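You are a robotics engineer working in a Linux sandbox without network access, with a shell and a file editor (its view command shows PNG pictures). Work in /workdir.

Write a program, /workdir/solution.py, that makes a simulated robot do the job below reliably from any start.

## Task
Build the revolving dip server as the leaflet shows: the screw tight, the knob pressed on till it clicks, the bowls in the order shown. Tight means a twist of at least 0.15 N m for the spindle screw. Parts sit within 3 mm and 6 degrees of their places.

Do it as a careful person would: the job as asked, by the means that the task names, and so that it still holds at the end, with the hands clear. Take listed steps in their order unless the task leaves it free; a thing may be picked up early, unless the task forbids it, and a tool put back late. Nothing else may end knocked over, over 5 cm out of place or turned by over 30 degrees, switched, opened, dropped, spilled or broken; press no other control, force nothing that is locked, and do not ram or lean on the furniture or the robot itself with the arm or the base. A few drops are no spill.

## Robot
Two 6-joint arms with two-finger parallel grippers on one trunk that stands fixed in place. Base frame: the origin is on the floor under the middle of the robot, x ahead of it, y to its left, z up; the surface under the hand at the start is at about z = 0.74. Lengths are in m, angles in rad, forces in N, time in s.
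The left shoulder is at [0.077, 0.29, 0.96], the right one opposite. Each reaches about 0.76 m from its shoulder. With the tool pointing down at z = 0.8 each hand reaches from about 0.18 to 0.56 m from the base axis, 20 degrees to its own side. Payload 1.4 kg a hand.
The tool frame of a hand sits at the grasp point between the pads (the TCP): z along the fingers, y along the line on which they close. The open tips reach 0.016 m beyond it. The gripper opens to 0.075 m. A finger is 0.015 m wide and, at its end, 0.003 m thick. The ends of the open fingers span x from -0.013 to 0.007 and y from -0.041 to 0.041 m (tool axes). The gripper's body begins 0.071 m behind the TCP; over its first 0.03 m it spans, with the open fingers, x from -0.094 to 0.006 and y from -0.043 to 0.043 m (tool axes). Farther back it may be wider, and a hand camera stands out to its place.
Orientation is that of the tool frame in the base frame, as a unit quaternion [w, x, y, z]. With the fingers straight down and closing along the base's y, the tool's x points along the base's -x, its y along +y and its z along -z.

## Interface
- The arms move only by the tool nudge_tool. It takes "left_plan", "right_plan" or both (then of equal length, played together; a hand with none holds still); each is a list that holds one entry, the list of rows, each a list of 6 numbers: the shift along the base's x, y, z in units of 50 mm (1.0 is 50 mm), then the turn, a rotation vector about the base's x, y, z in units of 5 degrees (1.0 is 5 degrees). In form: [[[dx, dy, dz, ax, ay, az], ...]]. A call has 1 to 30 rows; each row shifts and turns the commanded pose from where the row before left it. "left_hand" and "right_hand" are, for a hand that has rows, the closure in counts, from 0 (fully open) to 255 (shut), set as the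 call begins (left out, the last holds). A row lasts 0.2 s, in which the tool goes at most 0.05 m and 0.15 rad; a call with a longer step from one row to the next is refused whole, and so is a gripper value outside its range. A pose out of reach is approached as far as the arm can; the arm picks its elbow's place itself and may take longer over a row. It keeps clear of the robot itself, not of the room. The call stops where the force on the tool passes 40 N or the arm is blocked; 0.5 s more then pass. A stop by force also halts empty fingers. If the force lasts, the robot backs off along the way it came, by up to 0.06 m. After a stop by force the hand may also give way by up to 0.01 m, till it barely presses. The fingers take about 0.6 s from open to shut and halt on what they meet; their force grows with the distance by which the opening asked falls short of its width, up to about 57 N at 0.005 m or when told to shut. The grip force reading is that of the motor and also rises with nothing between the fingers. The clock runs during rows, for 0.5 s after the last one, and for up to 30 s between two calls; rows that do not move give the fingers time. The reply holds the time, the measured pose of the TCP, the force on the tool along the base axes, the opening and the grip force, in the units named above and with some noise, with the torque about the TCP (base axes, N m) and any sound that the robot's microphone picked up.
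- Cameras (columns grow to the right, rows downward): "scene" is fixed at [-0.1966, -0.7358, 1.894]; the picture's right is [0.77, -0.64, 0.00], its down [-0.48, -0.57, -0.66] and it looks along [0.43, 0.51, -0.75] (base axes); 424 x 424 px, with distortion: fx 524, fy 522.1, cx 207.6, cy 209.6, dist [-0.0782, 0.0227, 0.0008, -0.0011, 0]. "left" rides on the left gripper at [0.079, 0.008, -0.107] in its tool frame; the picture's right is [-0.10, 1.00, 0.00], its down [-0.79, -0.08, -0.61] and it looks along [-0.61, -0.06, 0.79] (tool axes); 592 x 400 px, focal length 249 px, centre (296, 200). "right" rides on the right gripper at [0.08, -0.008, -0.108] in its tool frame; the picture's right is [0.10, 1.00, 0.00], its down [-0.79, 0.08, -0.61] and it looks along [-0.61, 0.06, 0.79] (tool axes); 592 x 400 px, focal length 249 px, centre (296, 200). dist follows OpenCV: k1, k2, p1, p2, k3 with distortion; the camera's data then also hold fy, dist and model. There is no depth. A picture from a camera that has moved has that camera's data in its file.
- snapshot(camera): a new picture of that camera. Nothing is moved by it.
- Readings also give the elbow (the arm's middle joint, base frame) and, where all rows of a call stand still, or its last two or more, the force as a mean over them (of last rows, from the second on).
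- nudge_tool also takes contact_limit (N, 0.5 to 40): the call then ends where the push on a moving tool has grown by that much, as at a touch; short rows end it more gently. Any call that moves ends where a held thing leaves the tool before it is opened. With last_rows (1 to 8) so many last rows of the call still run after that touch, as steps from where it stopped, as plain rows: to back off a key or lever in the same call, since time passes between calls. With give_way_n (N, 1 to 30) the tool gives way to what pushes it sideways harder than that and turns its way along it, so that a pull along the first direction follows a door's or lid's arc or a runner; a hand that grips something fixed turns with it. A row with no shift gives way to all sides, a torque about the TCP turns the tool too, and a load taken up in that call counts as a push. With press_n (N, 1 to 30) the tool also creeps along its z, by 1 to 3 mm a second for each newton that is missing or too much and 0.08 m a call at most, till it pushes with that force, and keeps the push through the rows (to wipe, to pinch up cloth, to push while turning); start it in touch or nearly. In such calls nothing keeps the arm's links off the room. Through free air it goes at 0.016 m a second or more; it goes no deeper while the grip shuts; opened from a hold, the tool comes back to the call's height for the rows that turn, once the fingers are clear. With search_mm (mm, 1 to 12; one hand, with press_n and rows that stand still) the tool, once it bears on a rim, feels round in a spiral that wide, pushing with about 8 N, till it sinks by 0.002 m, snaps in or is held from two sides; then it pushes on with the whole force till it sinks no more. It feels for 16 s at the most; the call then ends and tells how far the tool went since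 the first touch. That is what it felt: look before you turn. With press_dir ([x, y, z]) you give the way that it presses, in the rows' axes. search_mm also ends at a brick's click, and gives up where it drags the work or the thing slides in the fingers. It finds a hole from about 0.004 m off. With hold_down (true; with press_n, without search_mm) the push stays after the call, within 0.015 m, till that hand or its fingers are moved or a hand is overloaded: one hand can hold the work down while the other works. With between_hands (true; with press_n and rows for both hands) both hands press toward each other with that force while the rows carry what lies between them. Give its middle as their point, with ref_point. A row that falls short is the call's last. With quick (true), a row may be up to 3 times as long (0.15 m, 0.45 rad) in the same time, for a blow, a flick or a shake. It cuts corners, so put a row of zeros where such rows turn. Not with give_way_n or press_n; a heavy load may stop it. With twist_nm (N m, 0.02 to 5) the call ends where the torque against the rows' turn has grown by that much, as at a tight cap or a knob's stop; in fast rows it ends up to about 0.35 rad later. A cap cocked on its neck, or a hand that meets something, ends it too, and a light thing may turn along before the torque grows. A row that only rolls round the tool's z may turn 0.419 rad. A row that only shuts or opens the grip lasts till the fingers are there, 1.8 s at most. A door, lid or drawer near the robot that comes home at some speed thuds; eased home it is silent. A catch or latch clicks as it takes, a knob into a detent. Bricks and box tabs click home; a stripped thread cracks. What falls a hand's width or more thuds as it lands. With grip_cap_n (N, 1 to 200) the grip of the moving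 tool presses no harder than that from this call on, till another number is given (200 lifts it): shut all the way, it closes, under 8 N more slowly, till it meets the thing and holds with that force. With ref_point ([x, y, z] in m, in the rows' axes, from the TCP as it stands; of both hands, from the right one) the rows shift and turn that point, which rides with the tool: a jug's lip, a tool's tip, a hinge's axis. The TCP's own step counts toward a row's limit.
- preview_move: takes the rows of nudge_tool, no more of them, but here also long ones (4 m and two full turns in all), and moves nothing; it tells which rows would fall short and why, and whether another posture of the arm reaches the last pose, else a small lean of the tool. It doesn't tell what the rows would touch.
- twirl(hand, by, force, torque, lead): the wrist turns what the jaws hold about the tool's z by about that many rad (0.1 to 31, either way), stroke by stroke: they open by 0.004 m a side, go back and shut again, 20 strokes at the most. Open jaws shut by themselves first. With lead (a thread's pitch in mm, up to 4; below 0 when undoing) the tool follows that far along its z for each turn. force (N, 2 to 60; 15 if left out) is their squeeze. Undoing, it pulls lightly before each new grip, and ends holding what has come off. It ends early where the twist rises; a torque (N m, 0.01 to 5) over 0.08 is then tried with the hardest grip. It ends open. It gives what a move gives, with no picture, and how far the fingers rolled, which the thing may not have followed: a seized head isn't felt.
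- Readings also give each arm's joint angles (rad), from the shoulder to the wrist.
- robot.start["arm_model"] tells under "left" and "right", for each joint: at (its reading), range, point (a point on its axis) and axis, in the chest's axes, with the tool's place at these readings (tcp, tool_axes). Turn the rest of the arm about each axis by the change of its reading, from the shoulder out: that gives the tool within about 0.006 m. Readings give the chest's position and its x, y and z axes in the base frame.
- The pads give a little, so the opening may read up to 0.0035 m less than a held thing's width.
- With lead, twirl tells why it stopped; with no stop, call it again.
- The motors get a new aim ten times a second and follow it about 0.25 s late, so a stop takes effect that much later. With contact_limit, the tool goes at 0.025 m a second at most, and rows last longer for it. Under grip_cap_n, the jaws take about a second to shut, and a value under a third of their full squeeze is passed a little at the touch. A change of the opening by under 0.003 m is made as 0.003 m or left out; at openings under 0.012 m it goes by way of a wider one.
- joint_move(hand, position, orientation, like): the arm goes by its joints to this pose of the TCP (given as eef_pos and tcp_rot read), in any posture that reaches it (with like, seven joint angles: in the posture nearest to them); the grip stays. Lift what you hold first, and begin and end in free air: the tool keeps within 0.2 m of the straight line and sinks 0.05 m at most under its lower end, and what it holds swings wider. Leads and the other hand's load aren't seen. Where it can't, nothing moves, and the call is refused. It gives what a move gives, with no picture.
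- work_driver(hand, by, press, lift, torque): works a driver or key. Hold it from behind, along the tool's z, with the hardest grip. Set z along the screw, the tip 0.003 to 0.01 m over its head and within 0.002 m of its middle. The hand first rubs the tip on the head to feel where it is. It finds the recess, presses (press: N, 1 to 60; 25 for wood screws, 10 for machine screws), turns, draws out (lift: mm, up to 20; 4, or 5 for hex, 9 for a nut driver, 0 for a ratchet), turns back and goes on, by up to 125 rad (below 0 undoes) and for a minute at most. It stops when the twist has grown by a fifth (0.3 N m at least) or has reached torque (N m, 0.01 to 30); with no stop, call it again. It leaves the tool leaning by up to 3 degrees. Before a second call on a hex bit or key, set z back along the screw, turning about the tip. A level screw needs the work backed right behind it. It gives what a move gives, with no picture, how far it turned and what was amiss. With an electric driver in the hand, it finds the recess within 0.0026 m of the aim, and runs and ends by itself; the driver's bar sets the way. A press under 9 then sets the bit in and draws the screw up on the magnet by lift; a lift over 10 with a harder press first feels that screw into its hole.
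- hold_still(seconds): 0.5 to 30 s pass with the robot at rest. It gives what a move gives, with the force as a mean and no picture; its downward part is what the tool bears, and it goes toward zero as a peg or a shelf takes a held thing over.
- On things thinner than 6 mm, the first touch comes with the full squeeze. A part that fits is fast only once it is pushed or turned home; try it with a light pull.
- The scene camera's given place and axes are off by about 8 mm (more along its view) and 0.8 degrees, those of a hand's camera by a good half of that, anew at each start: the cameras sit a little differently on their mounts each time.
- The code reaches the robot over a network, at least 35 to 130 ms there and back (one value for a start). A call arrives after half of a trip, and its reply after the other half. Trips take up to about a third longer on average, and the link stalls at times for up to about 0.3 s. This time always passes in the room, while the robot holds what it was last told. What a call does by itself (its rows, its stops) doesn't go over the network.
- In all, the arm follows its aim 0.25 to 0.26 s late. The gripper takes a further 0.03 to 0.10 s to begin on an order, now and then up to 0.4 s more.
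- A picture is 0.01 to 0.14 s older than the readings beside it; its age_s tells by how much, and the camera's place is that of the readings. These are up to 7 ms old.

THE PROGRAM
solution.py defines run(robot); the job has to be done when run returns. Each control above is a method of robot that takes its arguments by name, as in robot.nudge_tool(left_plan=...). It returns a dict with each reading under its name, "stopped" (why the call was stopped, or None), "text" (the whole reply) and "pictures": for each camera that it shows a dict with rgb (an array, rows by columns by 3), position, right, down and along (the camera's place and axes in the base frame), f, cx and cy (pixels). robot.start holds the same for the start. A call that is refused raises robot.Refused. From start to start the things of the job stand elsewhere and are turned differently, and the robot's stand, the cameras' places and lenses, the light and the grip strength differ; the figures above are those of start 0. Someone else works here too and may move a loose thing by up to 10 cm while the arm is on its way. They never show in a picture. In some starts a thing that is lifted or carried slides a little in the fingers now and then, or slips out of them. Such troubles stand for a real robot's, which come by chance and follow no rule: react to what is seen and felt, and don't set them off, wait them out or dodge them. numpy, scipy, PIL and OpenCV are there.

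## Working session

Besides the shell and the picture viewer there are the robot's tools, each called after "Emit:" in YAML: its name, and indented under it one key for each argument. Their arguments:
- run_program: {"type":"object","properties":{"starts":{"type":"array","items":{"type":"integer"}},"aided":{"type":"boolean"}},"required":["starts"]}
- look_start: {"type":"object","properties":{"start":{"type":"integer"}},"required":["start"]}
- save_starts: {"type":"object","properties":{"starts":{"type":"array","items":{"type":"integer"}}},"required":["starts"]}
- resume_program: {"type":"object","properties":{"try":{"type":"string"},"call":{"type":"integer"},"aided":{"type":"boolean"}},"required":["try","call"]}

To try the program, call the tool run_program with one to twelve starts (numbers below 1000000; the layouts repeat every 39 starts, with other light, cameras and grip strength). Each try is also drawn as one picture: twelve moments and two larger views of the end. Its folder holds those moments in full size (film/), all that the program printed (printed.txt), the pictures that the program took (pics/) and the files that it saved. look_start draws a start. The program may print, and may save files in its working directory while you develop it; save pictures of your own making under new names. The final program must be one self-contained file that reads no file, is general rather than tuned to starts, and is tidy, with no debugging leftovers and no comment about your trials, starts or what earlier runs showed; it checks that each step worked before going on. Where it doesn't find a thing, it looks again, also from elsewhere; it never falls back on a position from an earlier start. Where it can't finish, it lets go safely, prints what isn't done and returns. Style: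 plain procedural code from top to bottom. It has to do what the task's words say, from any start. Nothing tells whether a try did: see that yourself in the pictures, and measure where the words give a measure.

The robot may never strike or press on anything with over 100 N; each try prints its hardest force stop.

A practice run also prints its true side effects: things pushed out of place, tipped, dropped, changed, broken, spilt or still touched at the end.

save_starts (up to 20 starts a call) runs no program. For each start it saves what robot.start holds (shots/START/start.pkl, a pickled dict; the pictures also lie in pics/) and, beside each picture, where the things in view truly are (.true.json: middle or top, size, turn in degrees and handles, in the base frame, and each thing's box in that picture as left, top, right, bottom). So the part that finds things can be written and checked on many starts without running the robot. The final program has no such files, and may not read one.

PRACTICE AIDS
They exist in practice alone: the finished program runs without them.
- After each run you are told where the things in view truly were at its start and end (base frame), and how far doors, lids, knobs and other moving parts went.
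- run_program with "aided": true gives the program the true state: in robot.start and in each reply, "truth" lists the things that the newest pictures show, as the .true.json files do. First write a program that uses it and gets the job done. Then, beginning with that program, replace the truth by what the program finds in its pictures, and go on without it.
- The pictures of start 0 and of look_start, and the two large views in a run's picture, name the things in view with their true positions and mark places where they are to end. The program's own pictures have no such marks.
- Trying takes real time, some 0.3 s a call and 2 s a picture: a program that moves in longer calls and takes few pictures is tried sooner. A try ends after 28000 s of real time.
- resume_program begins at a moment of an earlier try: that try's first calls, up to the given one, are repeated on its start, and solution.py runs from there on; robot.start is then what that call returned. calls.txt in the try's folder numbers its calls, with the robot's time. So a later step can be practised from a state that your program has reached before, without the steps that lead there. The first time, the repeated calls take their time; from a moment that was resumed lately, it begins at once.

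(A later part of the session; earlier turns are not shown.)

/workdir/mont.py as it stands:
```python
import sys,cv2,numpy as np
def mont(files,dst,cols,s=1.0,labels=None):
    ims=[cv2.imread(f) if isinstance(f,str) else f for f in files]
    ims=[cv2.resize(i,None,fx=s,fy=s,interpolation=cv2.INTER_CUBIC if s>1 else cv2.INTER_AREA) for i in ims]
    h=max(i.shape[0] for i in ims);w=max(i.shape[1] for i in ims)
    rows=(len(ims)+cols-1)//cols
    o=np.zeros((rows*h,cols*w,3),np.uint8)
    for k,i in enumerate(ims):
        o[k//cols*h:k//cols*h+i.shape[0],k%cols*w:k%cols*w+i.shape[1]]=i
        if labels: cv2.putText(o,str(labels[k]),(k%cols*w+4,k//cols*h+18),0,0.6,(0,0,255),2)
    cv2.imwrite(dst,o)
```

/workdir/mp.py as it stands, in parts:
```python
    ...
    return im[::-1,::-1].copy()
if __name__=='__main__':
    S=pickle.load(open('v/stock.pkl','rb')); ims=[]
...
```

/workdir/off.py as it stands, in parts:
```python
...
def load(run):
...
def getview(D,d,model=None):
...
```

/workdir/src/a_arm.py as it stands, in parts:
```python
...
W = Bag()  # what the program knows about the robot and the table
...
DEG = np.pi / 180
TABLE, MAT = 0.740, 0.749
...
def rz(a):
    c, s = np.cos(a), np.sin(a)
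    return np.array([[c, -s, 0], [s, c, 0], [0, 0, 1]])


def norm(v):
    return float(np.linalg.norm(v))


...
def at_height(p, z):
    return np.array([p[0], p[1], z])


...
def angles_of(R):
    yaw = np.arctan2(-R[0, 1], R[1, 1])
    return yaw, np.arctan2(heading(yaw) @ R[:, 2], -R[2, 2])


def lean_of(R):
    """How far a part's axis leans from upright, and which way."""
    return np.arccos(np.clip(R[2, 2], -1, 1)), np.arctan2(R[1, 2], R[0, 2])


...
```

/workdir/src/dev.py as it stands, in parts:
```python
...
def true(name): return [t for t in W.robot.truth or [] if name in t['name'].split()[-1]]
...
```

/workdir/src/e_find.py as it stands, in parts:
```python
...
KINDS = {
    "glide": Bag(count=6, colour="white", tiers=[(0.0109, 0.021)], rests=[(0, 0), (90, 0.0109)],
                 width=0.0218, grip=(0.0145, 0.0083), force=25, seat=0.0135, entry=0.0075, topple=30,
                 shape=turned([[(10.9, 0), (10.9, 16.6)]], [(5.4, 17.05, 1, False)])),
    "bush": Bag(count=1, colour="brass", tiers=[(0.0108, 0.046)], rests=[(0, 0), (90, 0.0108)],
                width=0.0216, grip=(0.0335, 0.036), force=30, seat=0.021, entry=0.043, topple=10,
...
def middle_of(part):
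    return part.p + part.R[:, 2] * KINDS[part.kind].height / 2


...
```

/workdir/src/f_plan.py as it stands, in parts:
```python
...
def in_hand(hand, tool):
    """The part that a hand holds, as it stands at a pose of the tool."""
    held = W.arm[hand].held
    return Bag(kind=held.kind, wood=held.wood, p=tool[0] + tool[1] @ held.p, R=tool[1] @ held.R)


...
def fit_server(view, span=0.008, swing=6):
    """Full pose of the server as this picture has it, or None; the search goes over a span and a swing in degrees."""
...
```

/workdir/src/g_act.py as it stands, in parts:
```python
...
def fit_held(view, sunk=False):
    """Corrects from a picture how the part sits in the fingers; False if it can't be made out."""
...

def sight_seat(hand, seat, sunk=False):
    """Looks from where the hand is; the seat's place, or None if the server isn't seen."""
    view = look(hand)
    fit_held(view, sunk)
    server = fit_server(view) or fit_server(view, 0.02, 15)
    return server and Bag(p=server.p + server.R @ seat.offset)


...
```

```bash
cd /workdir && cat src/h_job.py; cat src/dev.py src/xf.py
```

```text
# ---------------------------------------------------------------- the job

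def look_about(hand):
    """Six pictures of the hand's half of the table; each new search takes them from elsewhere."""
    shift, veer = [(0, 0), (0.04, 0.4), (-0.03, -0.4)][W.searches % 3]
    targets = [W.middle + [x + shift, (y + shift) * SIDE[hand], 0] for x, y in
               ((0.2, 0.15), (0.05, 0.15), (-0.11, 0.15), (-0.11, 0.38), (0.05, 0.38), (0.2, 0.38))]
    views = [overlook(hand, target, 0.36, veer - bearing(hand, target)) for target in targets]
    return [view for view in views if view]


def list_parts(views, sought=None):
    """Renews the maps and the list of loose parts."""
    map_table(views)
    W.loose, W.stale = take_stock(views, 0.012, sought), False
    name_woods([part for part in W.loose if part.kind == "bowl"])
    known = sum(relief_of(part) for part in W.loose if part.kind != "washer") + near(W.base, 0.115)
    W.clutter = grown(grown(~W.bare & ~grown(known > 0, 0.008), -0.004), 0.004)
    note('stock', [(p.kind, p.p.round(3), 'lies' * int(lies(p))) for p in W.loose])  #D


def calibrate_and_survey():
    """Calibrates both arms on the base and looks over the table; the pictures, or None if the base was moved meanwhile."""
    first, views = find_base(), []
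    W.middle = W.base
    for hand in sorted(SIDE, key=lambda hand: hand != first):
        if not calibrate_arm(hand, [(0.25, 0, 0), (0.22, 60, 0), (0.22, -60, 0), (0.24, 0, 30), (0.2, -30, 10)]):
            return None
        own = look_about(hand)
        learn_tint(hand, own)
        views += own
    view, (earlier, p, _) = overlook(first, W.base + 0.02 * UP, 0.25), W.sightings[0]
    eye = place_camera(earlier, W.arm[first].model)
    found = view and fit_base(view, W.base, 0.016)
    note('same base', found and ((found.p - eye[0] - eye[1] @ p) * 1e3).round(1))  #D
    return views if found and norm(found.p - eye[0] - eye[1] @ p) < 0.006 else None


def get_to_know(robot):
    """Learns where the hands truly are, and finds all parts."""
    begin(robot)
    views = calibrate_and_survey() or calibrate_and_survey() or calibrate_and_survey()
    if not views:
        raise Unfinished("the arms could not be calibrated on the base")
    for landmarks in (True, False):
        for view in views:
            develop(view)
        if landmarks:
            map_table(views)
            note_landmarks(take_stock(views, 0.016))
            update_models()
    list_parts(views)


def search(kind):
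    """Looks over the whole table anew."""
    note('SEARCH', kind)  #D
    hands = sorted(SIDE, key=lambda hand: W.arm[hand].parked)
    find_server(hands[0])
    list_parts([view for hand in hands for view in look_about(hand)], kind)
    W.searches += 1


def out_of_reach(p):
    return np.hypot(max(0, apart(p, shoulder("left")) - 0.44), max(0, apart(p, shoulder("right")) - 0.5))


def draw_base_near():
    """Slides the base by its spindle over bare table to where both arms reach it better, if there is such a place."""
    room = elbow_room((W.bare & (W.ground < TABLE + 0.001)) | near(W.base, 0.112))
    apart_from_tall = elbow_room((relief() < 0.772) | near(W.base, 0.105))
    goals = [W.base + shift for shift in lattice(0.18, 0.005) if cell(apart_from_tall, W.base + shift) > 0.125
             and cell(room, np.linspace(W.base, W.base + shift, 20)).min() > 0.105]
    goal = min(goals + [W.base], key=lambda p: out_of_reach(p) + 0.1 * apart(p, W.base))
    note('drag', W.base, goal, out_of_reach(W.base), out_of_reach(goal))  #D
    if out_of_reach(W.base) - out_of_reach(goal) < 0.04:
        return
    weigh_obstacles()
    point = 0.05 * UP
    cost, hand, yaw, tilt = min((sum(stance_cost(hand, p + point, 0.022, yaw, tilt) for p in (W.base, goal)), hand, yaw, tilt)
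                                for hand in SIDE for yaw in YAWS for tilt in TILTS[7:])
    R = attitude(yaw, tilt)
    point -= R @ pad(R)
    if cost == np.inf:
        return
    open_jaws(hand, 0.022)
    travel(hand, W.base + point + 0.05 * UP, R)
    approach(hand, W.base + point + 0.035 * UP, R, 0.01)
    if fit_server(look(hand), 0.02):
        if descend(hand, W.base + point, R, 0.025) and shut_jaws(hand, 0.0136, 40):
            beyond = goal + 0.02 * unit(goal - W.base)
            follow(hand, [(p + point, R) for p in np.linspace(W.base, beyond, 8)[1:]], 0.01)
            follow(hand, [tool_pose(hand)], 0.01)
            W.bare |= near(W.base, 0.112)
            W.base = at_height(tool_pose(hand)[0] - point, TABLE)
            note('dragged', W.base, goal)  #D
        open_jaws(hand, 0.022)
        rise(hand, 0.04)
    find_server(hand)


def bring(seat):
    """One move of a part toward its seat."""
    parts = [part for part in W.loose if part.kind == seat.kind and part.wood == seat.wood]
    parts = [part for part in parts if part.kind != "glide" or not lies(part) or hasattr(part, "ball_seen") or find_ball(part)]
    move = best_move(parts, seat) if parts else None
    if move is None:
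        note('NO WAY', seat.kind, [part.p for part in parts])  #D
        W.barred += [(None, middle_of(part), None) for part in parts]
        W.stale = True
        return
    note('move', seat.kind, move.hand, '%.1f' % move.cost, move.loose.p.round(3), np.degrees([*angles_of(move.take), *angles_of(move.put)]).round(), move.goal and move.goal.p.round(3))  #D
    hand, lag = move.hand, W.arm[move.hand].lag
    if not take(move):
        return
    W.heard = []
    rise(hand, 0.04 if seat.kind == "top" else 0.025)
    fit_held(look(hand))
    truth('lifted', seat.kind, in_hand(hand, tool_pose(hand)))  #D
    if move.goal:
        return put_down(hand, move.goal, move.put)
    if not insert(hand, seat, angles_of(move.put)[0]):
        note('NOT IN', seat.kind)  #D
        W.barred.append((hand, place_of(seat), move.put))
        return set_aside(hand)
    if seat.kind == "knob":
        press(hand, range(8, 37, 4))
    part = in_hand(hand, tool_pose(hand))
    let_go(hand)
    W.fitted.append(seat)
    if seat.kind == "top":
        W.arm[hand].lag, W.base_yaw = lag, np.arctan2(part.R[1, 0], part.R[0, 0])
    home = sits(look(hand), seat)
    truth('released', seat.kind, part)  #D
    if not home:
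        check_seats(hand, [seat])


def install(seat):
    """Fits a part in a seat, and starts over where it slips, isn't found or doesn't sit."""
    if is_fitted(seat.kind, seat.offset): return  #D
    checkpoint(seat.kind)  #D
    for _ in range(12):
        if seat in W.fitted:
            return
        if W.stale:
            search(seat.kind)
        try:
            bring(seat)
        except Slipped as slip:
            hand = slip.args[0]
            note('SLIPPED', seat.kind, in_hand(hand, tool_pose(hand)).p)  #D
            W.dropped.append(in_hand(hand, tool_pose(hand)))
            open_jaws(hand, W.arm[hand].held.width)
            rise(hand, 0.04)
            W.stale = True
            if apart(W.dropped[-1].p, place_of(seat)) < 0.02:
                check_seats(hand, [seat])
    raise Unfinished(f"the {seat.wood or ''} {seat.kind} could not be fitted")


def install_all(seats):
    """Fits some parts in their order, then makes sure that they all still sit."""
    if is_fitted('top') and seats[0].kind == 'glide': return  #D
    for _ in range(3):
        for seat in seats:
            install(seat)
        check_seats(min(SIDE, key=lambda hand: W.arm[hand].parked), seats)
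        if all(seat in W.fitted for seat in seats):
            return
    raise Unfinished(f"the {seats[0].kind}s did not stay in their places")


PITCH, THREAD = 0.00125, 0.0067  # how far the screw goes down in a turn, and in all


def screw_pose(hand, height, veer, tilt):
    R = attitude(bearing(hand, W.base) + veer, tilt)
    return at_height(W.base, height) - R @ pad(R), R


def tighten(seat):
    """Turns the screw down with the fingers, stroke by stroke, till it holds against their twist twice running."""
    if getattr(W, 'tight', False): return  #D
    checkpoint('tighten')  #D
    hand, spec = min(SIDE, key=lambda hand: apart(shoulder(hand), W.base)), KINDS["screw"]
    for sweep, tilt in ((s * DEG, t * DEG) for s in (90, 75, 60, 45, 30) for t in (14, 20, 26, 32)):
        if min(slack(hand, *screw_pose(hand, 0.84, veer, tilt)) for veer in np.linspace(-sweep, sweep, 7)) > 0.04:
            break
    turns, stops, misses = 0.0, 0, 0
    open_jaws(hand, spec.width)
    while turns < 10 and misses < 5:
        seat.offset = 0, 0, spec.seat - min(PITCH * turns, THREAD)
        height = TABLE + seat.offset[2] + spec.grip[0] + 0.0005
        travel(hand, *screw_pose(hand, height + 0.03, sweep, tilt))
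        approach(hand, *screw_pose(hand, height + 0.016, sweep, tilt), 0.01)
        view = look(hand)
        server = fit_server(view) or fit_server(view, 0.02, 36)
        if server is None:
            misses += 1
            find_server(hand)
            continue
        height += server.p[2] - TABLE
        firm = turns > 4.2
        if descend(hand, *screw_pose(hand, height, sweep, tilt), 0.0105) and shut_jaws(hand, spec.width, 200 if firm else 28):
            start = wrap(angles_of(tool_pose(hand)[1])[0] - bearing(hand, W.base))
            follow(hand, [screw_pose(hand, height, veer, tilt) for veer in np.arange(sweep, -sweep - 0.01, -7 * DEG)[1:]],
                   **({"twist_nm": 0.27 if turns < 7 else 0.19} if firm else {}))
            stroke = start - wrap(angles_of(tool_pose(hand)[1])[0] - bearing(hand, W.base))
            stops = stops + 1 if "torque" in (W.reply["stopped"] or "") else 0
            turns += max(stroke / (2 * np.pi), 0.05)
            note('stroke', '%.0f %.2f' % (stroke / DEG, turns), W.reply[hand + '_wrist_torque'], opening(hand), W.reply[hand + '_finger_force'], [(t['yaw'], t['foot_top_z']) for t in true('screw') + true('base')])  #D
        else:
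            note('MISSED HEAD', opening(hand), tool_pose(hand)[0] - screw_pose(hand, height, sweep, tilt)[0])  #D
            misses += 1
        open_jaws(hand, spec.width)
        rise(hand, 0.025)
        if stops > 1 and (stroke < 30 * DEG or stops > 3):
            seat.offset = 0, 0, spec.seat - THREAD
            if sits(look(hand), seat):
                W.tight = True  #D
                return
    raise Unfinished("the screw did not come tight")


def click_knob(seat):
    """Takes hold of the knob again and presses it till it has clicked."""
    for _ in range(3):
        if clicked():
            return
        W.fitted.remove(seat)
        move = best_move([Bag(kind="knob", wood=None, p=place_of(seat), R=np.eye(3))], seat)
        if move and take(move):
            press(move.hand, range(12, 45, 4))
            let_go(move.hand)
        W.fitted.append(seat)
    if not clicked():
        raise Unfinished("the knob did not click")


def build():
    install_all([seat_for("glide", pocket) for pocket in POCKETS] + [seat_for("bush")])
    screw, knob = seat_for("screw"), seat_for("knob")
    for seat in (seat_for("top"), seat_for("washer"), screw):
        install(seat)
    screw = [s for s in W.fitted if s.kind == 'screw'][0]  #D
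    tighten(screw)
    install(knob)
    click_knob(knob)
    install_all([seat_for("bowl", recess, wood) for recess, wood in zip(RECESSES, WOODS)])


def run(robot):
    try:
        get_to_know(robot)
        draw_base_near()
        build()
        print("The dip server is built.")
    except Unfinished as trouble:
        print("Not done:", trouble)
    for hand in SIDE:
        if not W.arm[hand].parked:
            park(hand)


# ---- development logging
import pickle, time, traceback, zlib, base64
LOG, NOTES, VIEWS, CHECK = [], [], [], []
def note(*a):
    with np.printoptions(precision=4, suppress=True, linewidth=200):
        NOTES.append('[%d] ' % getattr(getattr(W, 'robot', 0), 'n', 0) + ' '.join(('%.4f' % x) if isinstance(x, float) else str(x) for x in a).replace('array', ''))
def extra(r): return [x for x in r['text'].split('\n') if not x.startswith(('left_','right_','t:','chest','right joints','left joints','stops so far','stopped in row'))]
class Spy:
    def __init__(s, robot): s.r = robot; s.start = robot.start; s.Refused = robot.Refused; s.n = 0; s.truth = robot.start.get('truth')
    def __getattr__(s, name):
        def call(**k):
            r = getattr(s.r, name)(**k); s.n += 1
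            if r.get('truth'): s.truth = r['truth']
            LOG.append(dict(n=s.n, call=name, args=k, r={a: b for a, b in r.items() if a not in ('pictures', 'text', 'truth')}, extra=extra(r)))
            if name != 'snapshot' and (extra(r) or r['stopped']): note('!', str(r['stopped']).replace('; the commanded pose is now the measured one', ''), extra(r))
            return r
        return call
_look = look
def look(hand):
    v = _look(hand)
    d = {k: getattr(v, k) for k in ('hand', 'q', 'tool', 'width', 'f', 'mount', 'centre')}
    held = W.arm[hand].held
    d.update(n=W.robot.n, model=W.arm[hand].model.copy(), truth=W.robot.truth, tag=traceback.extract_stack()[-2].name + '/' + traceback.extract_stack()[-3].name,
             held=held and Bag(**vars(held)), base=getattr(W, 'base', None), yaw=getattr(W, 'base_yaw', None), fitted=list(W.fitted))
    VIEWS.append(d); v.n = W.robot.n
    return v
def true(name): return [t for t in W.robot.truth or [] if name in t['name'].split()[-1]]
def truth(label, kind, part, goal=None):
    """believed against true place of a part, relative to the server if a goal is given"""
    if part is None or not true(kind): return note('  ', label, kind, 'unseen' if part else 'NONE', *([] if goal is None else ['believed', ((part.p - goal) * 1e3).round(1)]))
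    c = part.p + part.R[:, 2] * KINDS[kind].height / 2
    t = min(true(kind), key=lambda t: norm(c - t['centre']))
    out = ['err', ((c - t['centre']) * 1e3).round(1), 'tilt', t['tilt'], round(lean_of(part.R)[0] / DEG), 'z', t['foot_top_z']]
    b = true('base') or true('top')
    if goal is not None and b:
        seat = at_height(np.array(b[0]['centre']) + goal - W.base, goal[2])
        out += ['believed', ((part.p - goal) * 1e3).round(1), 'true', ((t['centre'] - part.R[:, 2] * KINDS[kind].height / 2 - seat) * 1e3).round(1)]
    note('  ', label, kind, *out)
def st(hand, label):
    note('  ', label, hand, (tool_pose(hand)[0] * 1e3).round(1), 'F', W.reply[hand + '_force'], 'w', opening(hand), 'gf', W.reply[hand + '_finger_force'])
def checkpoint(label):
    S = {k: v for k, v in vars(W).items() if k not in ('robot', 'reply', 'sightings', 'landmarks', 'costs', 'obstacles')}
    S['loose'] = [Bag(**{k: v for k, v in vars(p).items() if k not in ('seen', 'view')}) for p in W.loose]
    CHECK.append((W.robot.n, label, zlib.compress(pickle.dumps(S), 9))); note('=====', len(CHECK) - 1, label, 't=%.0f' % W.reply['t'])
def restore(robot, n, blob):
    vars(W).update(pickle.loads(zlib.decompress(base64.b64decode(blob)))); W.robot, W.reply = robot, robot.start; robot.n = n
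    if 'left_eef_pos' not in W.reply: W.reply = robot.hold_still(seconds=.5)
def dev_run(robot, job):
    t0 = time.time()
    try:
        job(Spy(robot))
    except Exception:
        note(traceback.format_exc()); print(traceback.format_exc()[-500:])
    finally:
        note('real time', time.time() - t0)
        open('notes.txt', 'w').write('\n'.join(NOTES) + '\n')
        pickle.dump(dict(log=LOG, views=VIEWS, truth0=robot.start.get('truth'), models={h: W.arm[h].model for h in SIDE}, check=CHECK,
                         tints={h: getattr(W.arm[h], 'tint', None) for h in SIDE},
                         sightings=[(v.n, p, R) for v, p, R in getattr(W, 'sightings', [])],
                         mounts={h: (W.arm[h].mount, W.arm[h].mount_weight) for h in SIDE}), open('log.pkl', 'wb'))
_run = run
def run(robot): dev_run(robot, _run)
```

```bash
cd /workdir && cat off.py vw.py rep.py ed.py; ls runs | tail -12
```

```text
import glob,pickle,os,sys,zlib
for _f in sorted(glob.glob('/workdir/src/[a-h]_*.py'))+['/workdir/src/dev.py']: exec(compile(open(_f).read(),_f,'exec'))
from mont import mont
np.set_printoptions(precision=4,suppress=True,linewidth=190)
def load(run):
    run=glob.glob(f'/workdir/runs/{run}')[0]
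    D=pickle.load(open(run+'/log.pkl','rb')); D['run']=run
    files=[f for f in sorted(glob.glob(run+'/pics/*.png'),key=lambda f:int(os.path.basename(f).split('_')[0])) if not os.path.basename(f).startswith('000')]
    files=files[len(files)-len(D['views']):]
    for d,f in zip(D['views'],files): d['file']=f
    D['by']={d['n']:d for d in D['views']}; D['models']={h:np.r_[m,np.zeros(21-len(m))] for h,m in D['models'].items()}
    W.arm={h:Bag(model=D['models'][h],mount=D['mounts'][h][0],mount_weight=D['mounts'][h][1],held=None,tint=D.get('tints',{}).get(h)) for h in SIDE}
    W.robot=Bag(n=0,truth=D['truth0']); W.fitted=[]; W.loose=[]
    return D
def state(D,i):
    vars(W).update(pickle.loads(zlib.decompress(D['check'][i][2])))
def getview(D,d,model=None):
    if isinstance(d,int):
        d=D['by'][max(n for n in D['by'] if n<=d)]
        c=[i for i,c in enumerate(D['check']) if c[0]<=d['n']]
        if c: state(D,c[-1])
        W.base,W.base_yaw,W.fitted=d['base'],d['yaw'],d['fitted']; W.arm[d['hand']].held=d['held'] and Bag(**vars(d['held'])); W.robot.truth=d['truth']
    v=Bag(**d); v.rgb=cv2.imread(d['file'])[...,::-1].copy()
    W.arm[v.hand].model=D['models'][v.hand] if model is None else model
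    develop(v); return v
def draw(v,items,s=2,box=None,col=(0,255,0)):
    im=np.ascontiguousarray(v.rgb[...,::-1]); x0=y0=0
    if box is not None:
        x0,y0=max(0,int(box[0])),max(0,int(box[1])); im=im[y0:int(box[3]),x0:int(box[2])]
    im=cv2.resize(im,None,fx=s,fy=s,interpolation=cv2.INTER_CUBIC)
    for shape,pose in items:
        P=outline(v,shape,pose)[0]
        for u in project(v,P): cv2.circle(im,tuple(np.round((u-[x0,y0]+.5)*s-.5).astype(int).tolist()),0 if s<3 else 1,col,-1)
    return im
def world(D):
    th={}
    for d in [dict(truth=D['truth0'])]+D['views']:
        for t in d['truth'] or []: th[(t['name'],tuple(np.round(t['centre'],2)))]=t
    return list(th.values())
def flush():
    print('\n'.join(NOTES)); NOTES.clear()
from off import *
D=load(sys.argv[1]); ims=[]; s=float(os.environ.get('S',3)); B=[int(x) for x in os.environ.get('B','216,70,376,220').split(',')]
for n in sys.argv[2:]:
    v=getview(D,int(n),D['by'][max(k for k in D['by'] if k<=int(n))]['model']); items=[]
    if W.arm[v.hand].held: fit_held(v); p=in_hand(v.hand,v.grip); items.append((KINDS[p.kind].shape,(p.p,p.R)))
    if not os.environ.get('NOS'):
        f=fit_server(v)
        if f: items.append((server_shape(),(f.p,f.R)))
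    ims.append(draw(v,[] if os.environ.get('RAW') else items,s,B))
mont(ims,'v/a.png',int(os.environ.get('C',4)),1.0,sys.argv[2:]); flush()
import sys,glob,re,os
for r in sorted((r for a in sys.argv[1:] for r in glob.glob('/workdir/runs/'+a)),key=lambda r:(r.split('_')[0],int(r.split('start')[1]))):
    if not os.path.exists(r+'/notes.txt'): print(r,'no notes'); continue
    N=open(r+'/notes.txt').read().split('\n'); ev=[]; kind=''; low=0
    for n in N:
        m=re.match(r'\[(\d+)\] *(.*)',n)
        if not m: 
            if 'Error' in n: ev.append(n[:100])
            continue
        c,t=m.groups()
        if t.startswith('move'):
            kind=t.split()[1]; low=0
            if not t.endswith('None'): ev.append(c+':stage '+kind)
        if re.match('lowered (?!left|right)',t):
            low+=1
            if low>1: ev.append(c+':retry '+kind)
        if re.match('SLIPPED|NOT |NO WAY|EMPTY|MISSED|SEARCH|dragged',t) or 'NONE' in t: ev.append(c+':'+re.sub(r'\s+',' ',t)[:46])
        if t.startswith('!') and not re.search('torque grew|heard: snap|left the tool',t): ev.append(c+':'+re.sub(r'stopped in row|None|\(.*? hand\)|hand out of reach, approached as far as the arm can|the arm would|\s+(?=\s)','',t)[:70])
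    st=[n.split() for n in N if '] stroke' in n]
    P=open(r+'/printed.txt').read().strip().split('\n')[-1][:70]
    print(os.path.basename(r),'|',P,'|',N[-2].split()[0],'%.0fs'%float(N[-2].split()[-1]),'strokes',[s[2] for s in st[-4:]],st[-1][3] if st else '','snap' if any('heard: snap' in n for n in N) else '')
    if ev: print('    ','; '.join(ev[:int(os.environ.get('N',14))]),'...' if len(ev)>int(os.environ.get('N',14)) else '')
def sub(f,a,b):
    s=open(f'/workdir/src/{f}.py').read(); assert a in s,(f,a); open(f'/workdir/src/{f}.py','w').write(s.replace(a,b))
def between(f,a,b,new):
    s=open(f'/workdir/src/{f}.py').read(); i=s.index(a); j=s.index(b,i+1) if b else len(s); open(f'/workdir/src/{f}.py','w').write(s[:i]+new+s[j:])
018_start22
019_start0
019_start22
020_start0
021_start0
021_start13
021_start17
021_start21
021_start27
021_start3
021_start30
021_start34
```

```bash
cd /workdir && grep -v "approach\|  server\|spare\|wood\|stock" runs/021_start3/notes.txt | cut -c1-170 | head -90
```

```text
[86] same base [-0.8  0.5 -0.2]
[86] drag [0.3637 0.0892 0.74  ] [0.3637 0.0892 0.74  ] 0.0000 0.0000
[86] ===== 0 glide t=121
[86] move glide left 0.0 [0.294 0.282 0.749] [ -0.   0. -30.   0.] None
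[91]    refind 0.77 49 [1.8 0.7 0. ] [  0. -51.]
[91]    refind glide err [-1.4  0.5  0.4] tilt 0 0 z [0.749, 0.77]
[95]    shut left [295.5 282.6 773.6] F [-1.0, -0.7, 1.3] w 0.0211 gf 21.4000
[95]    grasp [-0.5 -0.1 -0.1]
[98]    held 0.88 36 [ 1.  -0.2 -1.3] [0.003 0.002 0.   ] [0.5 0.2 0.7]
[98]    lifted glide err [-0.7 -0.4 -1.3] tilt 1 1 z [0.767, 0.789]
[102]    held 0.88 37 [-0.3  0.3  0.5] [-0.002  0.006 -0.   ] [0.4 0.3 0.7]
[105]    held 0.88 38 [-0.6  0.7  0.7] [ 0.007  0.003 -0.001] [0.4 0.3 0.7]
[105]    hover glide err [-2.8 -1.   0. ] tilt 0 0 z [0.766, 0.787] believed [-0.4  0.7 13. ] true [-1.  1. 13.]
[107]    lowered left [413.6 140.8 778.9] F [-1.8, -0.1, 2.7] w 0.0207 gf 21.8000
[109]    held 0.73 19 [-0.2 -0.1  0.8] [-0.007 -0.009  0.   ] [0.7 0.5 1.1]
[109]    lowered glide err [-3.6 -1.1  0.4] tilt 0 0 z [0.754, 0.775] believed [0.  0.3 1.9] true [0.2 0.8 1.4]
[113]    sits 0.59 23 0.57 [0.7 0.3 0.9] [-0.004  0.002 -0.   ]
[113]    released glide err [-3.6 -1.1  1.4] tilt 0 0 z [0.754, 0.775]
[113] ===== 1 glide t=183
[113] move glide left 0.0 [0.264 0.427 0.749] [ 45.   0. -30.   0.] None
[118]    refind 0.88 53 [0.7 0.3 0.3] [ 0. 89.]
[118]    refind glide err [-0.8  1.6  0.8] tilt 0 0 z [0.749, 0.77]
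[122]    shut left [263.4 427.6 773.1] F [1.1, 0.1, 1.0] w 0.0207 gf 22.2000
[122]    grasp [-1.1 -0.5 -1.1]
[125]    held 0.93 39 [ 0.4  0.1 -0.7] [-0.001  0.004 -0.   ] [0.4 0.3 0.7]
[125]    lifted glide err [-0.3  1.3  0.4] tilt 1 1 z [0.767, 0.788]
[129]    held 0.88 36 [ 0.2  0.3 -0.8] [-0.     0.003 -0.   ] [0.4 0.3 0.7]
[132]    held 0.90 37 [-0.3  0.4  0.3] [ 0.004 -0.001 -0.   ] [0.4 0.3 0.7]
[132]    hover glide err [-3.2 -0.2  0.5] tilt 0 0 z [0.764, 0.785] believed [-0.9  0.7 10.5] true [-0.5 -0.4 10. ]
[134]    lowered left [345.3 157.8 778.9] F [-0.8, 0.1, 2.4] w 0.0207 gf 21.8000
[136]    held 0.68 17 [-0.  -0.1  0.6] [-0.004 -0.002  0.   ] [0.7 0.6 1.1]
[136]    lowered glide err [-3.  -0.4 -0. ] tilt 0 0 z [0.754, 0.775] believed [-0.9  0.6  0.6] true [-0.7 -0.5  0.6]
[140]    sits 0.69 27 0.76 [-0.1  0.5  0.8] [ 0.004 -0.013 -0.   ]
[140]    released glide err [-3.  -0.4  1. ] tilt 0 0 z [0.754, 0.775]
[140] ===== 2 glide t=220
[140] move glide left 0.2 [0.223 0.52  0.749] [ 75.   0. -45.   0.] None
[145]    refind 0.98 58 [-0.1  0.7 -0.1] [  0. 110.]
[145]    refind glide err [-0.3  2.3  0.4] tilt 0 0 z [0.749, 0.77]
[150]    shut left [222.2 520.2 772.1] F [0.0, -0.1, 0.9] w 0.0211 gf 23.2000
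[150]    grasp [-0.7 -0.5 -1.7]
[153]    held 0.98 40 [ 0.2  0.7 -0. ] [-0.003 -0.001 -0.001] [0.2 0.4 0.7]
[153]    lifted glide err [0.2 1.8 0.4] tilt 1 2 z [0.765, 0.787]
[158]    held 0.81 34 [-0.5  0.4 -1. ] [ 0.001 -0.002  0.   ] [0.3 0.3 0.7]
[161]    held 0.81 34 [ 0.   0.1 -0. ] [ 0.001  0.001 -0.   ] [0.3 0.4 0.8]
[161]    hover glide err [-3.2  0.2  0. ] tilt 0 0 z [0.766, 0.787] believed [-1.   0.1 12. ] true [-0.4 -1.6 12. ]
[163]    lowered left [297.2 107.2 778.5] F [-1.0, -0.6, 4.0] w 0.0211 gf 23.0000
[165]    held 0.50 13 [ 0.2 -0.3  0.6] [-0.003  0.002 -0.   ] [0.6 0.7 1.1]
[165]    lowered glide err [-3.7  0.1 -0.1] tilt 0 0 z [0.754, 0.775] believed [-0.6  0.  -1. ] true [ 0.6 -1.7 -0.9]
[169]    sits 0.87 34 0.92 [-0.5  0.   0.6] [-0.01  -0.016 -0.001]
[169]    released glide err [-2.7  0.1  0.9] tilt 0 0 z [0.754, 0.775]
[169] ===== 3 glide t=262
[169] move glide left 0.5 [0.233 0.384 0.749] [ 60.  -5. -45.  -5.] None
[174]    refind 0.92 54 [0.5 0.5 0.3] [ 0. 79.]
[174]    refind glide err [-1.1  1.7  0.7] tilt 0 0 z [0.749, 0.77]
[178]    shut left [234.6 386.2 773.3] F [0.2, -0.9, 2.1] w 0.0211 gf 21.9000
[178]    grasp [ 0.2 -0.1 -1.1]
[181]    held 0.90 38 [-0.2 -0.2 -0.1] [-0.     0.005 -0.001] [0.3 0.3 0.9]
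[181]    lifted glide err [-1.6  1.7  0.5] tilt 1 1 z [0.768, 0.79]
[186]    held 0.81 35 [-0.4  0.3 -0.7] [ 0.001  0.    -0.   ] [0.3 0.3 0.8]
[191]    held 0.86 37 [-0.7  0.6  2.7] [-0.003  0.001 -0.   ] [0.3 0.3 0.9]
[191]    hover glide err [-5.4  1.1  2.6] tilt 0 0 z [0.765, 0.786] believed [-0.9  1.2 14.1] true [-0.1  0.2 11.6]
[194]    held 0.89 39 [-0.7  0.6  1.4] [-0.001 -0.001 -0.   ] [0.3 0.3 0.8]
[194]    hover glide err [-5.9  1.8  4. ] tilt 0 0 z [0.764, 0.785] believed [-0.4  0.9 14.5] true [ 0.8 -0.8 10.5]
[196]    lowered left [317.5  38.1 779.3] F [-0.3, -0.5, 5.7] w 0.0207 gf 21.9000
[198]    held 0.76 19 [ 0.1  0.1 -0.2] [-0.005  0.    -0.001] [0.6 0.6 1.2]
[198]    lowered glide err [-5.5  1.2  4. ] tilt 1 0 z [0.754, 0.776] believed [-0.6  1.1  5.3] true [ 0.8 -0.9  1.3]
[202]    held 0.89 39 [0.  0.4 0.4] [-0.001  0.002  0.   ] [0.3 0.3 0.7]
[202]    hover glide err [-6.   1.8  4. ] tilt 0 0 z [0.761, 0.782] believed [ 0.4 -0.5 11.6] true [ 1.9 -1.9  7.6]
[203]    lowered left [318.3  36.8 785.6] F [-0.7, -0.1, 5.2] w 0.0207 gf 21.6000
[205]    held 0.80 20 [-0.2 -0.   0.4] [-0.003 -0.005  0.   ] [0.6 0.6 1.2]
[205]    lowered glide err [-5.9  1.4  4. ] tilt 0 1 z [0.761, 0.782] believed [ 0.3 -0.2 12.1] true [ 2.  -1.9  8.1]
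[211]    held 0.89 39 [-0.  -0.   0.4] [-0.005 -0.005  0.001] [0.3 0.3 0.8]
[211]    hover glide err [-6.   2.5  5.1] tilt 0 1 z [0.761, 0.782] believed [-0.8 -1.6 12.2] true [ 0.9 -3.9  7.1]
[216]    held 0.84 37 [ 0.7 -0.1 -0.5] [-0.005 -0.006  0.001] [0.2 0.3 0.7]
[216]    hover glide err [-6.2  2.7  4.6] tilt 0 0 z [0.761, 0.782] believed [ 1.1 -2.6 12.1] true [ 2.9 -4.9  7.6]
[221]    held 0.86 37 [-0.3  0.  -0.7] [ 0.003 -0.007 -0.   ] [0.3 0.3 0.9]
[221]    hover glide err [-6.6  2.3  4. ] tilt 1 1 z [0.761, 0.782] believed [ 0.3 -1.9 11.4] true [ 2.  -3.8  7.5]
[222]    lowered left [317.9  35.  785.5] F [0.2, -0.6, 5.7] w 0.0207 gf 21.3000
[224]    held 0.68 17 [ 0.3 -0.3 -0.2] [0.001 0.001 0.   ] [0.6 0.6 1.2]
[224]    lowered glide err [-5.9  1.6  3.1] tilt 1 1 z [0.761, 0.782] believed [ 0.2 -2.  11.2] true [ 2.  -3.8  8.1]
[228]    held 0.84 36 [ 0.4 -0.7 -1.6] [-0.013  0.002  0.001] [0.3 0.3 0.9]
[228]    hover glide err [-5.9  1.   3.1] tilt 1 1 z [0.762, 0.783] believed [-0.1  0.5 10.5] true [0.9 0.  7.4]
[230]    lowered left [316.9  38.7 779.3] F [-0.6, 0.0, 4.1] w 0.0207 gf 21.4000
[232]    held 0.80 20 [ 0.2 -0.3  0.4] [-0.005 -0.001  0.   ] [0.6 0.6 1.2]
[232]    lowered glide err [-5.5  0.3  2.8] tilt 1 1 z [0.755, 0.776] believed [-0.   0.2  3.9] true [ 0.9 -0.   1.1]
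[236]    sits 0.79 31 0.84 [0.1 0.1 2.1] [-0.008 -0.012  0.001]
[236]    released glide err [-4.5  0.3  3.8] tilt 0 1 z [0.754, 0.775]
[236] ===== 4 glide t=345
[236] move glide left 0.8 [0.24  0.343 0.749] [ 60.   0. -60.   0.] None
[241]    refind 0.89 53 [1.4 0.7 0.2] [ 0. 39.]
```

```bash
cd /workdir && cat > hv.py <<'EOF'
# replays the held-part fits of runs and compares part-to-seat offsets with the truth
from off import *
import re
def replay(pat, verbose=False):
    rows=[]
    for run in sorted(glob.glob('/workdir/runs/'+pat)):
        if not os.path.exists(run+'/log.pkl'): continue
        D=load(os.path.basename(run)); N=open(run+'/notes.txt').read()
        low={int(n) for n in re.findall(r'\[(\d+)\] +lowered (?!left|right)',N)}
        held=None
        for d in D['views']:
            if not d.get('held'): held=None; continue
            v=getview(D,d['n'],d['model'])
            if held is None:
                held=W.arm[v.hand].held; held.first=(held.p,held.R); held.gripped=(held.p,held.R)
            W.arm[v.hand].held=held
            if 'sight_seat' not in d['tag'] and 'bring' not in d['tag']: continue
            ok=fit_held(v,d['n'] in low)
            if 'insert' not in d['tag']: continue
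            s=fit_server(v); kind=held.kind
            b=true('base') or true('top')
            if not s or not b or not true(kind): continue
            part=in_hand(v.hand,v.grip); c=middle_of(part)
            t=min(true(kind),key=lambda t:norm(c-t['centre']))
            if abs(t['tilt']-lean_of(part.R)[0]/DEG)>8: continue
            e=(c-s.p)-s.R@(np.array(t['centre'])-at_height(b[0]['centre'],TABLE))
            e=rz(angles_of(v.grip[1])[0]).T@e*1e3
            if norm(e)>12: continue
            rows.append((os.path.basename(run),d['n'],kind,d['n'] in low,ok,e,angles_of(v.grip[1])[1]/DEG))
    return rows
def report(rows):
    for kind in KINDS:
        for lo in (False,True):
            E=np.array([r[5] for r in rows if r[2]==kind and r[3]==lo])
            if len(E): print('%-7s %s n=%3d ok %.2f'%(kind,'low' if lo else 'hov',len(E),np.mean([r[4] for r in rows if r[2]==kind and r[3]==lo])),'mean',E.mean(0).round(1),'sd',E.std(0).round(1),'max',abs(E).max(0).round(1))
if __name__=='__main__':
    rows=replay(sys.argv[1]); report(rows); pickle.dump(rows,open('v/hv.pkl','wb'))
EOF
time python3 hv.py '02[01]*'
```

```text
glide   hov n= 15 ok 1.00 mean [1.1 0.2 0.5] sd [3.5 3.9 0.9] max [7.  6.8 1.8]
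glide   low n= 12 ok 1.00 mean [ 0.8 -0.1 -0. ] sd [3.8 4.  1.1] max [6.8 6.4 2. ]
bush    hov n=  6 ok 1.00 mean [ 0.4  1.2 -1.8] sd [1.6 1.1 1.7] max [2.  2.7 3.9]
bush    low n=  6 ok 1.00 mean [ 0.9  1.  -1.9] sd [1.3 0.9 1.7] max [2.4 2.3 4.1]
washer  hov n= 19 ok 1.00 mean [-1.2 -0.2  2.4] sd [1.5 0.6 0.9] max [3.8 1.4 3.8]
washer  low n= 13 ok 1.00 mean [-1.7  0.1  2.4] sd [1.5 0.4 1.1] max [3.6 0.8 3.6]
screw   hov n= 17 ok 0.00 mean [2.3 0.7 5.8] sd [1.6 0.9 0.9] max [5.5 2.4 6.8]
screw   low n=  9 ok 0.00 mean [1.3 0.3 5.9] sd [1.4 0.7 1.1] max [2.6 1.7 6.8]
real	0m16.802s
user	0m16.641s
sys	0m0.244s
```

```bash
cd /workdir && python3 - <<'EOF'
s=open('hv.py').read()
s=s.replace("e=(c-s.p)-s.R@(np.array","e=(c-s.p)-s.R@rz(-np.arctan2(s.R[1,0],s.R[0,0]))@(np.array")
open('hv.py','w').write(s)
EOF
python3 hv.py '02[01]*'; grep -n "screw" runs/021_start34/notes.txt | grep -v "stock\|spare" | cut -c1-170 | head -40; grep "screw" runs/020_start0/notes.txt | grep -v "stock\|spare" | cut -c1-170 | head
```

```text
glide   hov n= 51 ok 1.00 mean [-0.9  0.   1.6] sd [1.2 0.6 1.6] max [3.3 1.3 5.2]
glide   low n= 39 ok 0.92 mean [-1.   0.1  1.1] sd [1.1 0.6 1.9] max [3.1 1.5 5.3]
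bush    hov n=  6 ok 1.00 mean [ 0.7  0.6 -1.8] sd [1.6 0.5 1.7] max [2.3 1.3 3.9]
bush    low n=  6 ok 1.00 mean [ 1.   0.4 -1.9] sd [1.3 0.2 1.7] max [2.4 0.8 4.1]
washer  hov n= 19 ok 1.00 mean [-1.2 -0.5  2.4] sd [1.5 0.5 0.9] max [3.7 1.3 3.8]
washer  low n= 13 ok 1.00 mean [-1.6 -0.5  2.4] sd [1.5 0.5 1.1] max [3.6 1.1 3.6]
screw   hov n= 17 ok 0.00 mean [1.7 0.  5.8] sd [1.2 0.5 0.9] max [2.8 1.  6.8]
screw   low n=  9 ok 0.00 mean [ 1.2 -0.1  5.9] sd [1.4 0.5 1.1] max [2.4 1.2 6.7]
bowl    hov n= 25 ok 1.00 mean [ 0.1 -0.   0.6] sd [1.3 0.5 0.8] max [2.8 1.3 1.9]
bowl    low n= 13 ok 1.00 mean [ 0.8 -0.6  0.3] sd [1.7 1.  1.1] max [4.3 2.6 2.1]
315:[467] ===== 9 screw t=665
316:[467] move screw right 34.1 [ 0.445 -0.431  0.752] [-38.  50. -60. -30.] None
319:[472]    refind screw err [8.7 1.1 0.6] tilt 79 79 z [0.744, 0.765]
324:[479]    lifted screw err [7.4 1.2 0.8] tilt 79 79 z [0.764, 0.785]
333:[489]    hover screw err [8.  1.7 4. ] tilt 1 0 z [0.813, 0.839] believed [ 0.   0.4 15.5] true [-0.1 -0.2 11.5]
337:[493]    lowered screw err [7.5 2.1 4.4] tilt 0 1 z [0.803, 0.829] believed [-0.7  0.1  6.2] true [ 0.  -0.1  1.8]
343:[499]    hover screw err [7.4 1.6 4.3] tilt 2 1 z [0.814, 0.841] believed [ 4.3  7.1 17.8] true [ 5.1  6.9 13.5]
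349:[504]    hover screw err [8.3 1.1 5.1] tilt 9 0 z [0.811, 0.84] believed [ 0.   0.7 16.7] true [ 0.1  0.8 11.5]
353:[508]    lowered screw err [8.8 0.2 4.3] tilt 0 0 z [0.803, 0.829] believed [ 1.  -1.5  6.1] true [ 0.  -0.1  1.8]
357:[512]    hover screw err [ 8.7 -0.6  3.6] tilt 2 0 z [0.814, 0.841] believed [ 5.2  2.5 17. ] true [ 4.1  4.7 13.4]
361:[515]    hover screw err [ 8.9 -0.2  4.6] tilt 2 0 z [0.812, 0.838] believed [ 1.4 -1.1 15.3] true [ 0.1  0.8 10.7]
365:[519]    lowered screw err [9.  0.4 4.5] tilt 0 0 z [0.803, 0.829] believed [ 1.2 -1.4  6.5] true [ 0.2 -0.1  2. ]
371:[525]    hover screw err [ 8.7 -0.2  4. ] tilt 2 1 z [0.814, 0.841] believed [ 3.3  6.9 17.5] true [ 2.1  8.8 13.5]
377:[530]    hover screw err [8.7 0.1 4.5] tilt 2 0 z [0.814, 0.84] believed [ 0.7  1.1 16.9] true [-1.   2.7 12.4]
383:[535]    hover screw err [ 9.  -0.   4.7] tilt 1 0 z [0.81, 0.837] believed [-1.3 -0.2 13.3] true [-2.9  1.7  8.6]
387:[539]    lowered screw err [8.5 0.6 4.2] tilt 2 0 z [0.804, 0.83] believed [-0.7  0.   6.8] true [-1.9  1.7  2.5]
393:[545]    hover screw err [ 9.2 -0.2  4.9] tilt 2 1 z [0.813, 0.84] believed [ 8.2 12.9 16.7] true [ 7.  14.7 11.8]
399:[550]    hover screw err [ 9.  -0.6  4.9] tilt 2 0 z [0.814, 0.841] believed [ 2.2  1.8 17.5] true [ 1.1  3.8 12.6]
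403:[553]    hover screw err [ 8.3 -0.5  4.9] tilt 1 0 z [0.814, 0.841] believed [ 1.2  0.7 17.5] true [ 1.1  2.9 12.6]
407:[556]    lowered screw err [ 8.7 -0.3  4.6] tilt 2 1 z [0.814, 0.841] believed [ 1.   2.  17.7] true [ 1.1  3.9 13.1]
411:[560]    hover screw err [8.1 0.3 4.3] tilt 1 0 z [0.811, 0.837] believed [-1.1 -0.4 14. ] true [-1.   0.8  9.6]
415:[564]    lowered screw err [9.  0.1 4.6] tilt 0 1 z [0.803, 0.829] believed [ 1.1 -1.1  6.5] true [ 0.3 -0.3  1.9]
419:[568]    hover screw err [8.4 0.  4. ] tilt 2 0 z [0.814, 0.841] believed [ 7.4  6.3 17.7] true [ 6.   6.9 13.7]
425:[573]    hover screw err [ 8.8 -0.8  4.5] tilt 1 0 z [0.812, 0.838] believed [ 0.2 -3.6 15.1] true [-1.1 -2.2 10.5]
430:[577]    hover screw err [ 8.7 -0.8  4.8] tilt 1 0 z [0.814, 0.84] believed [ 2.2 -2.8 17.4] true [ 1.  -1.1 12.6]
434:[581]    lowered screw err [9.3 0.4 4.4] tilt 0 0 z [0.803, 0.829] believed [ 1.5 -1.3  6.2] true [ 0.2 -0.1  1.9]
440:[587]    hover screw err [ 9.1 -0.   4.1] tilt 1 1 z [0.814, 0.841] believed [ 0.7  6.7 17.8] true [-0.9  8.  13.7]
446:[592]    hover screw err [8.8 0.3 4.2] tilt 2 0 z [0.814, 0.841] believed [-1.6  3.2 17.9] true [-2.8  4.  13.7]
450:[595]    lowered screw err [ 8.6 -0.3  3.8] tilt 2 1 z [0.814, 0.841] believed [-1.7  4.5 18.2] true [-2.8  6.  14.4]
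451:[596] NOT IN screw
454:[603] move screw right 1.7 [ 0.363 -0.167  0.74 ] [75. 15. 30. 15.] None
457:[608]    refind screw err [ 8.  -0.1  0.1] tilt 0 0 z [0.74, 0.766]
463:[615]    lifted screw err [ 8.9 -0.2  0.2] tilt 1 1 z [0.756, 0.782]
470:[622]    hover screw err [5.9 0.3 0.7] tilt 3 2 z [0.816, 0.843] believed [ 0.2 -0.9 16.5] true [ 1.1 -0.4 15.8]
474:[626]    lowered screw err [ 5.7 -0.3  1. ] tilt 0 2 z [0.803, 0.829] believed [-1.5 -2.   2.8] true [ 0.2 -0.5  1.8]
477:[630]    released screw err [ 5.7 -0.3  1. ] tilt 0 2 z [0.803, 0.829]
```

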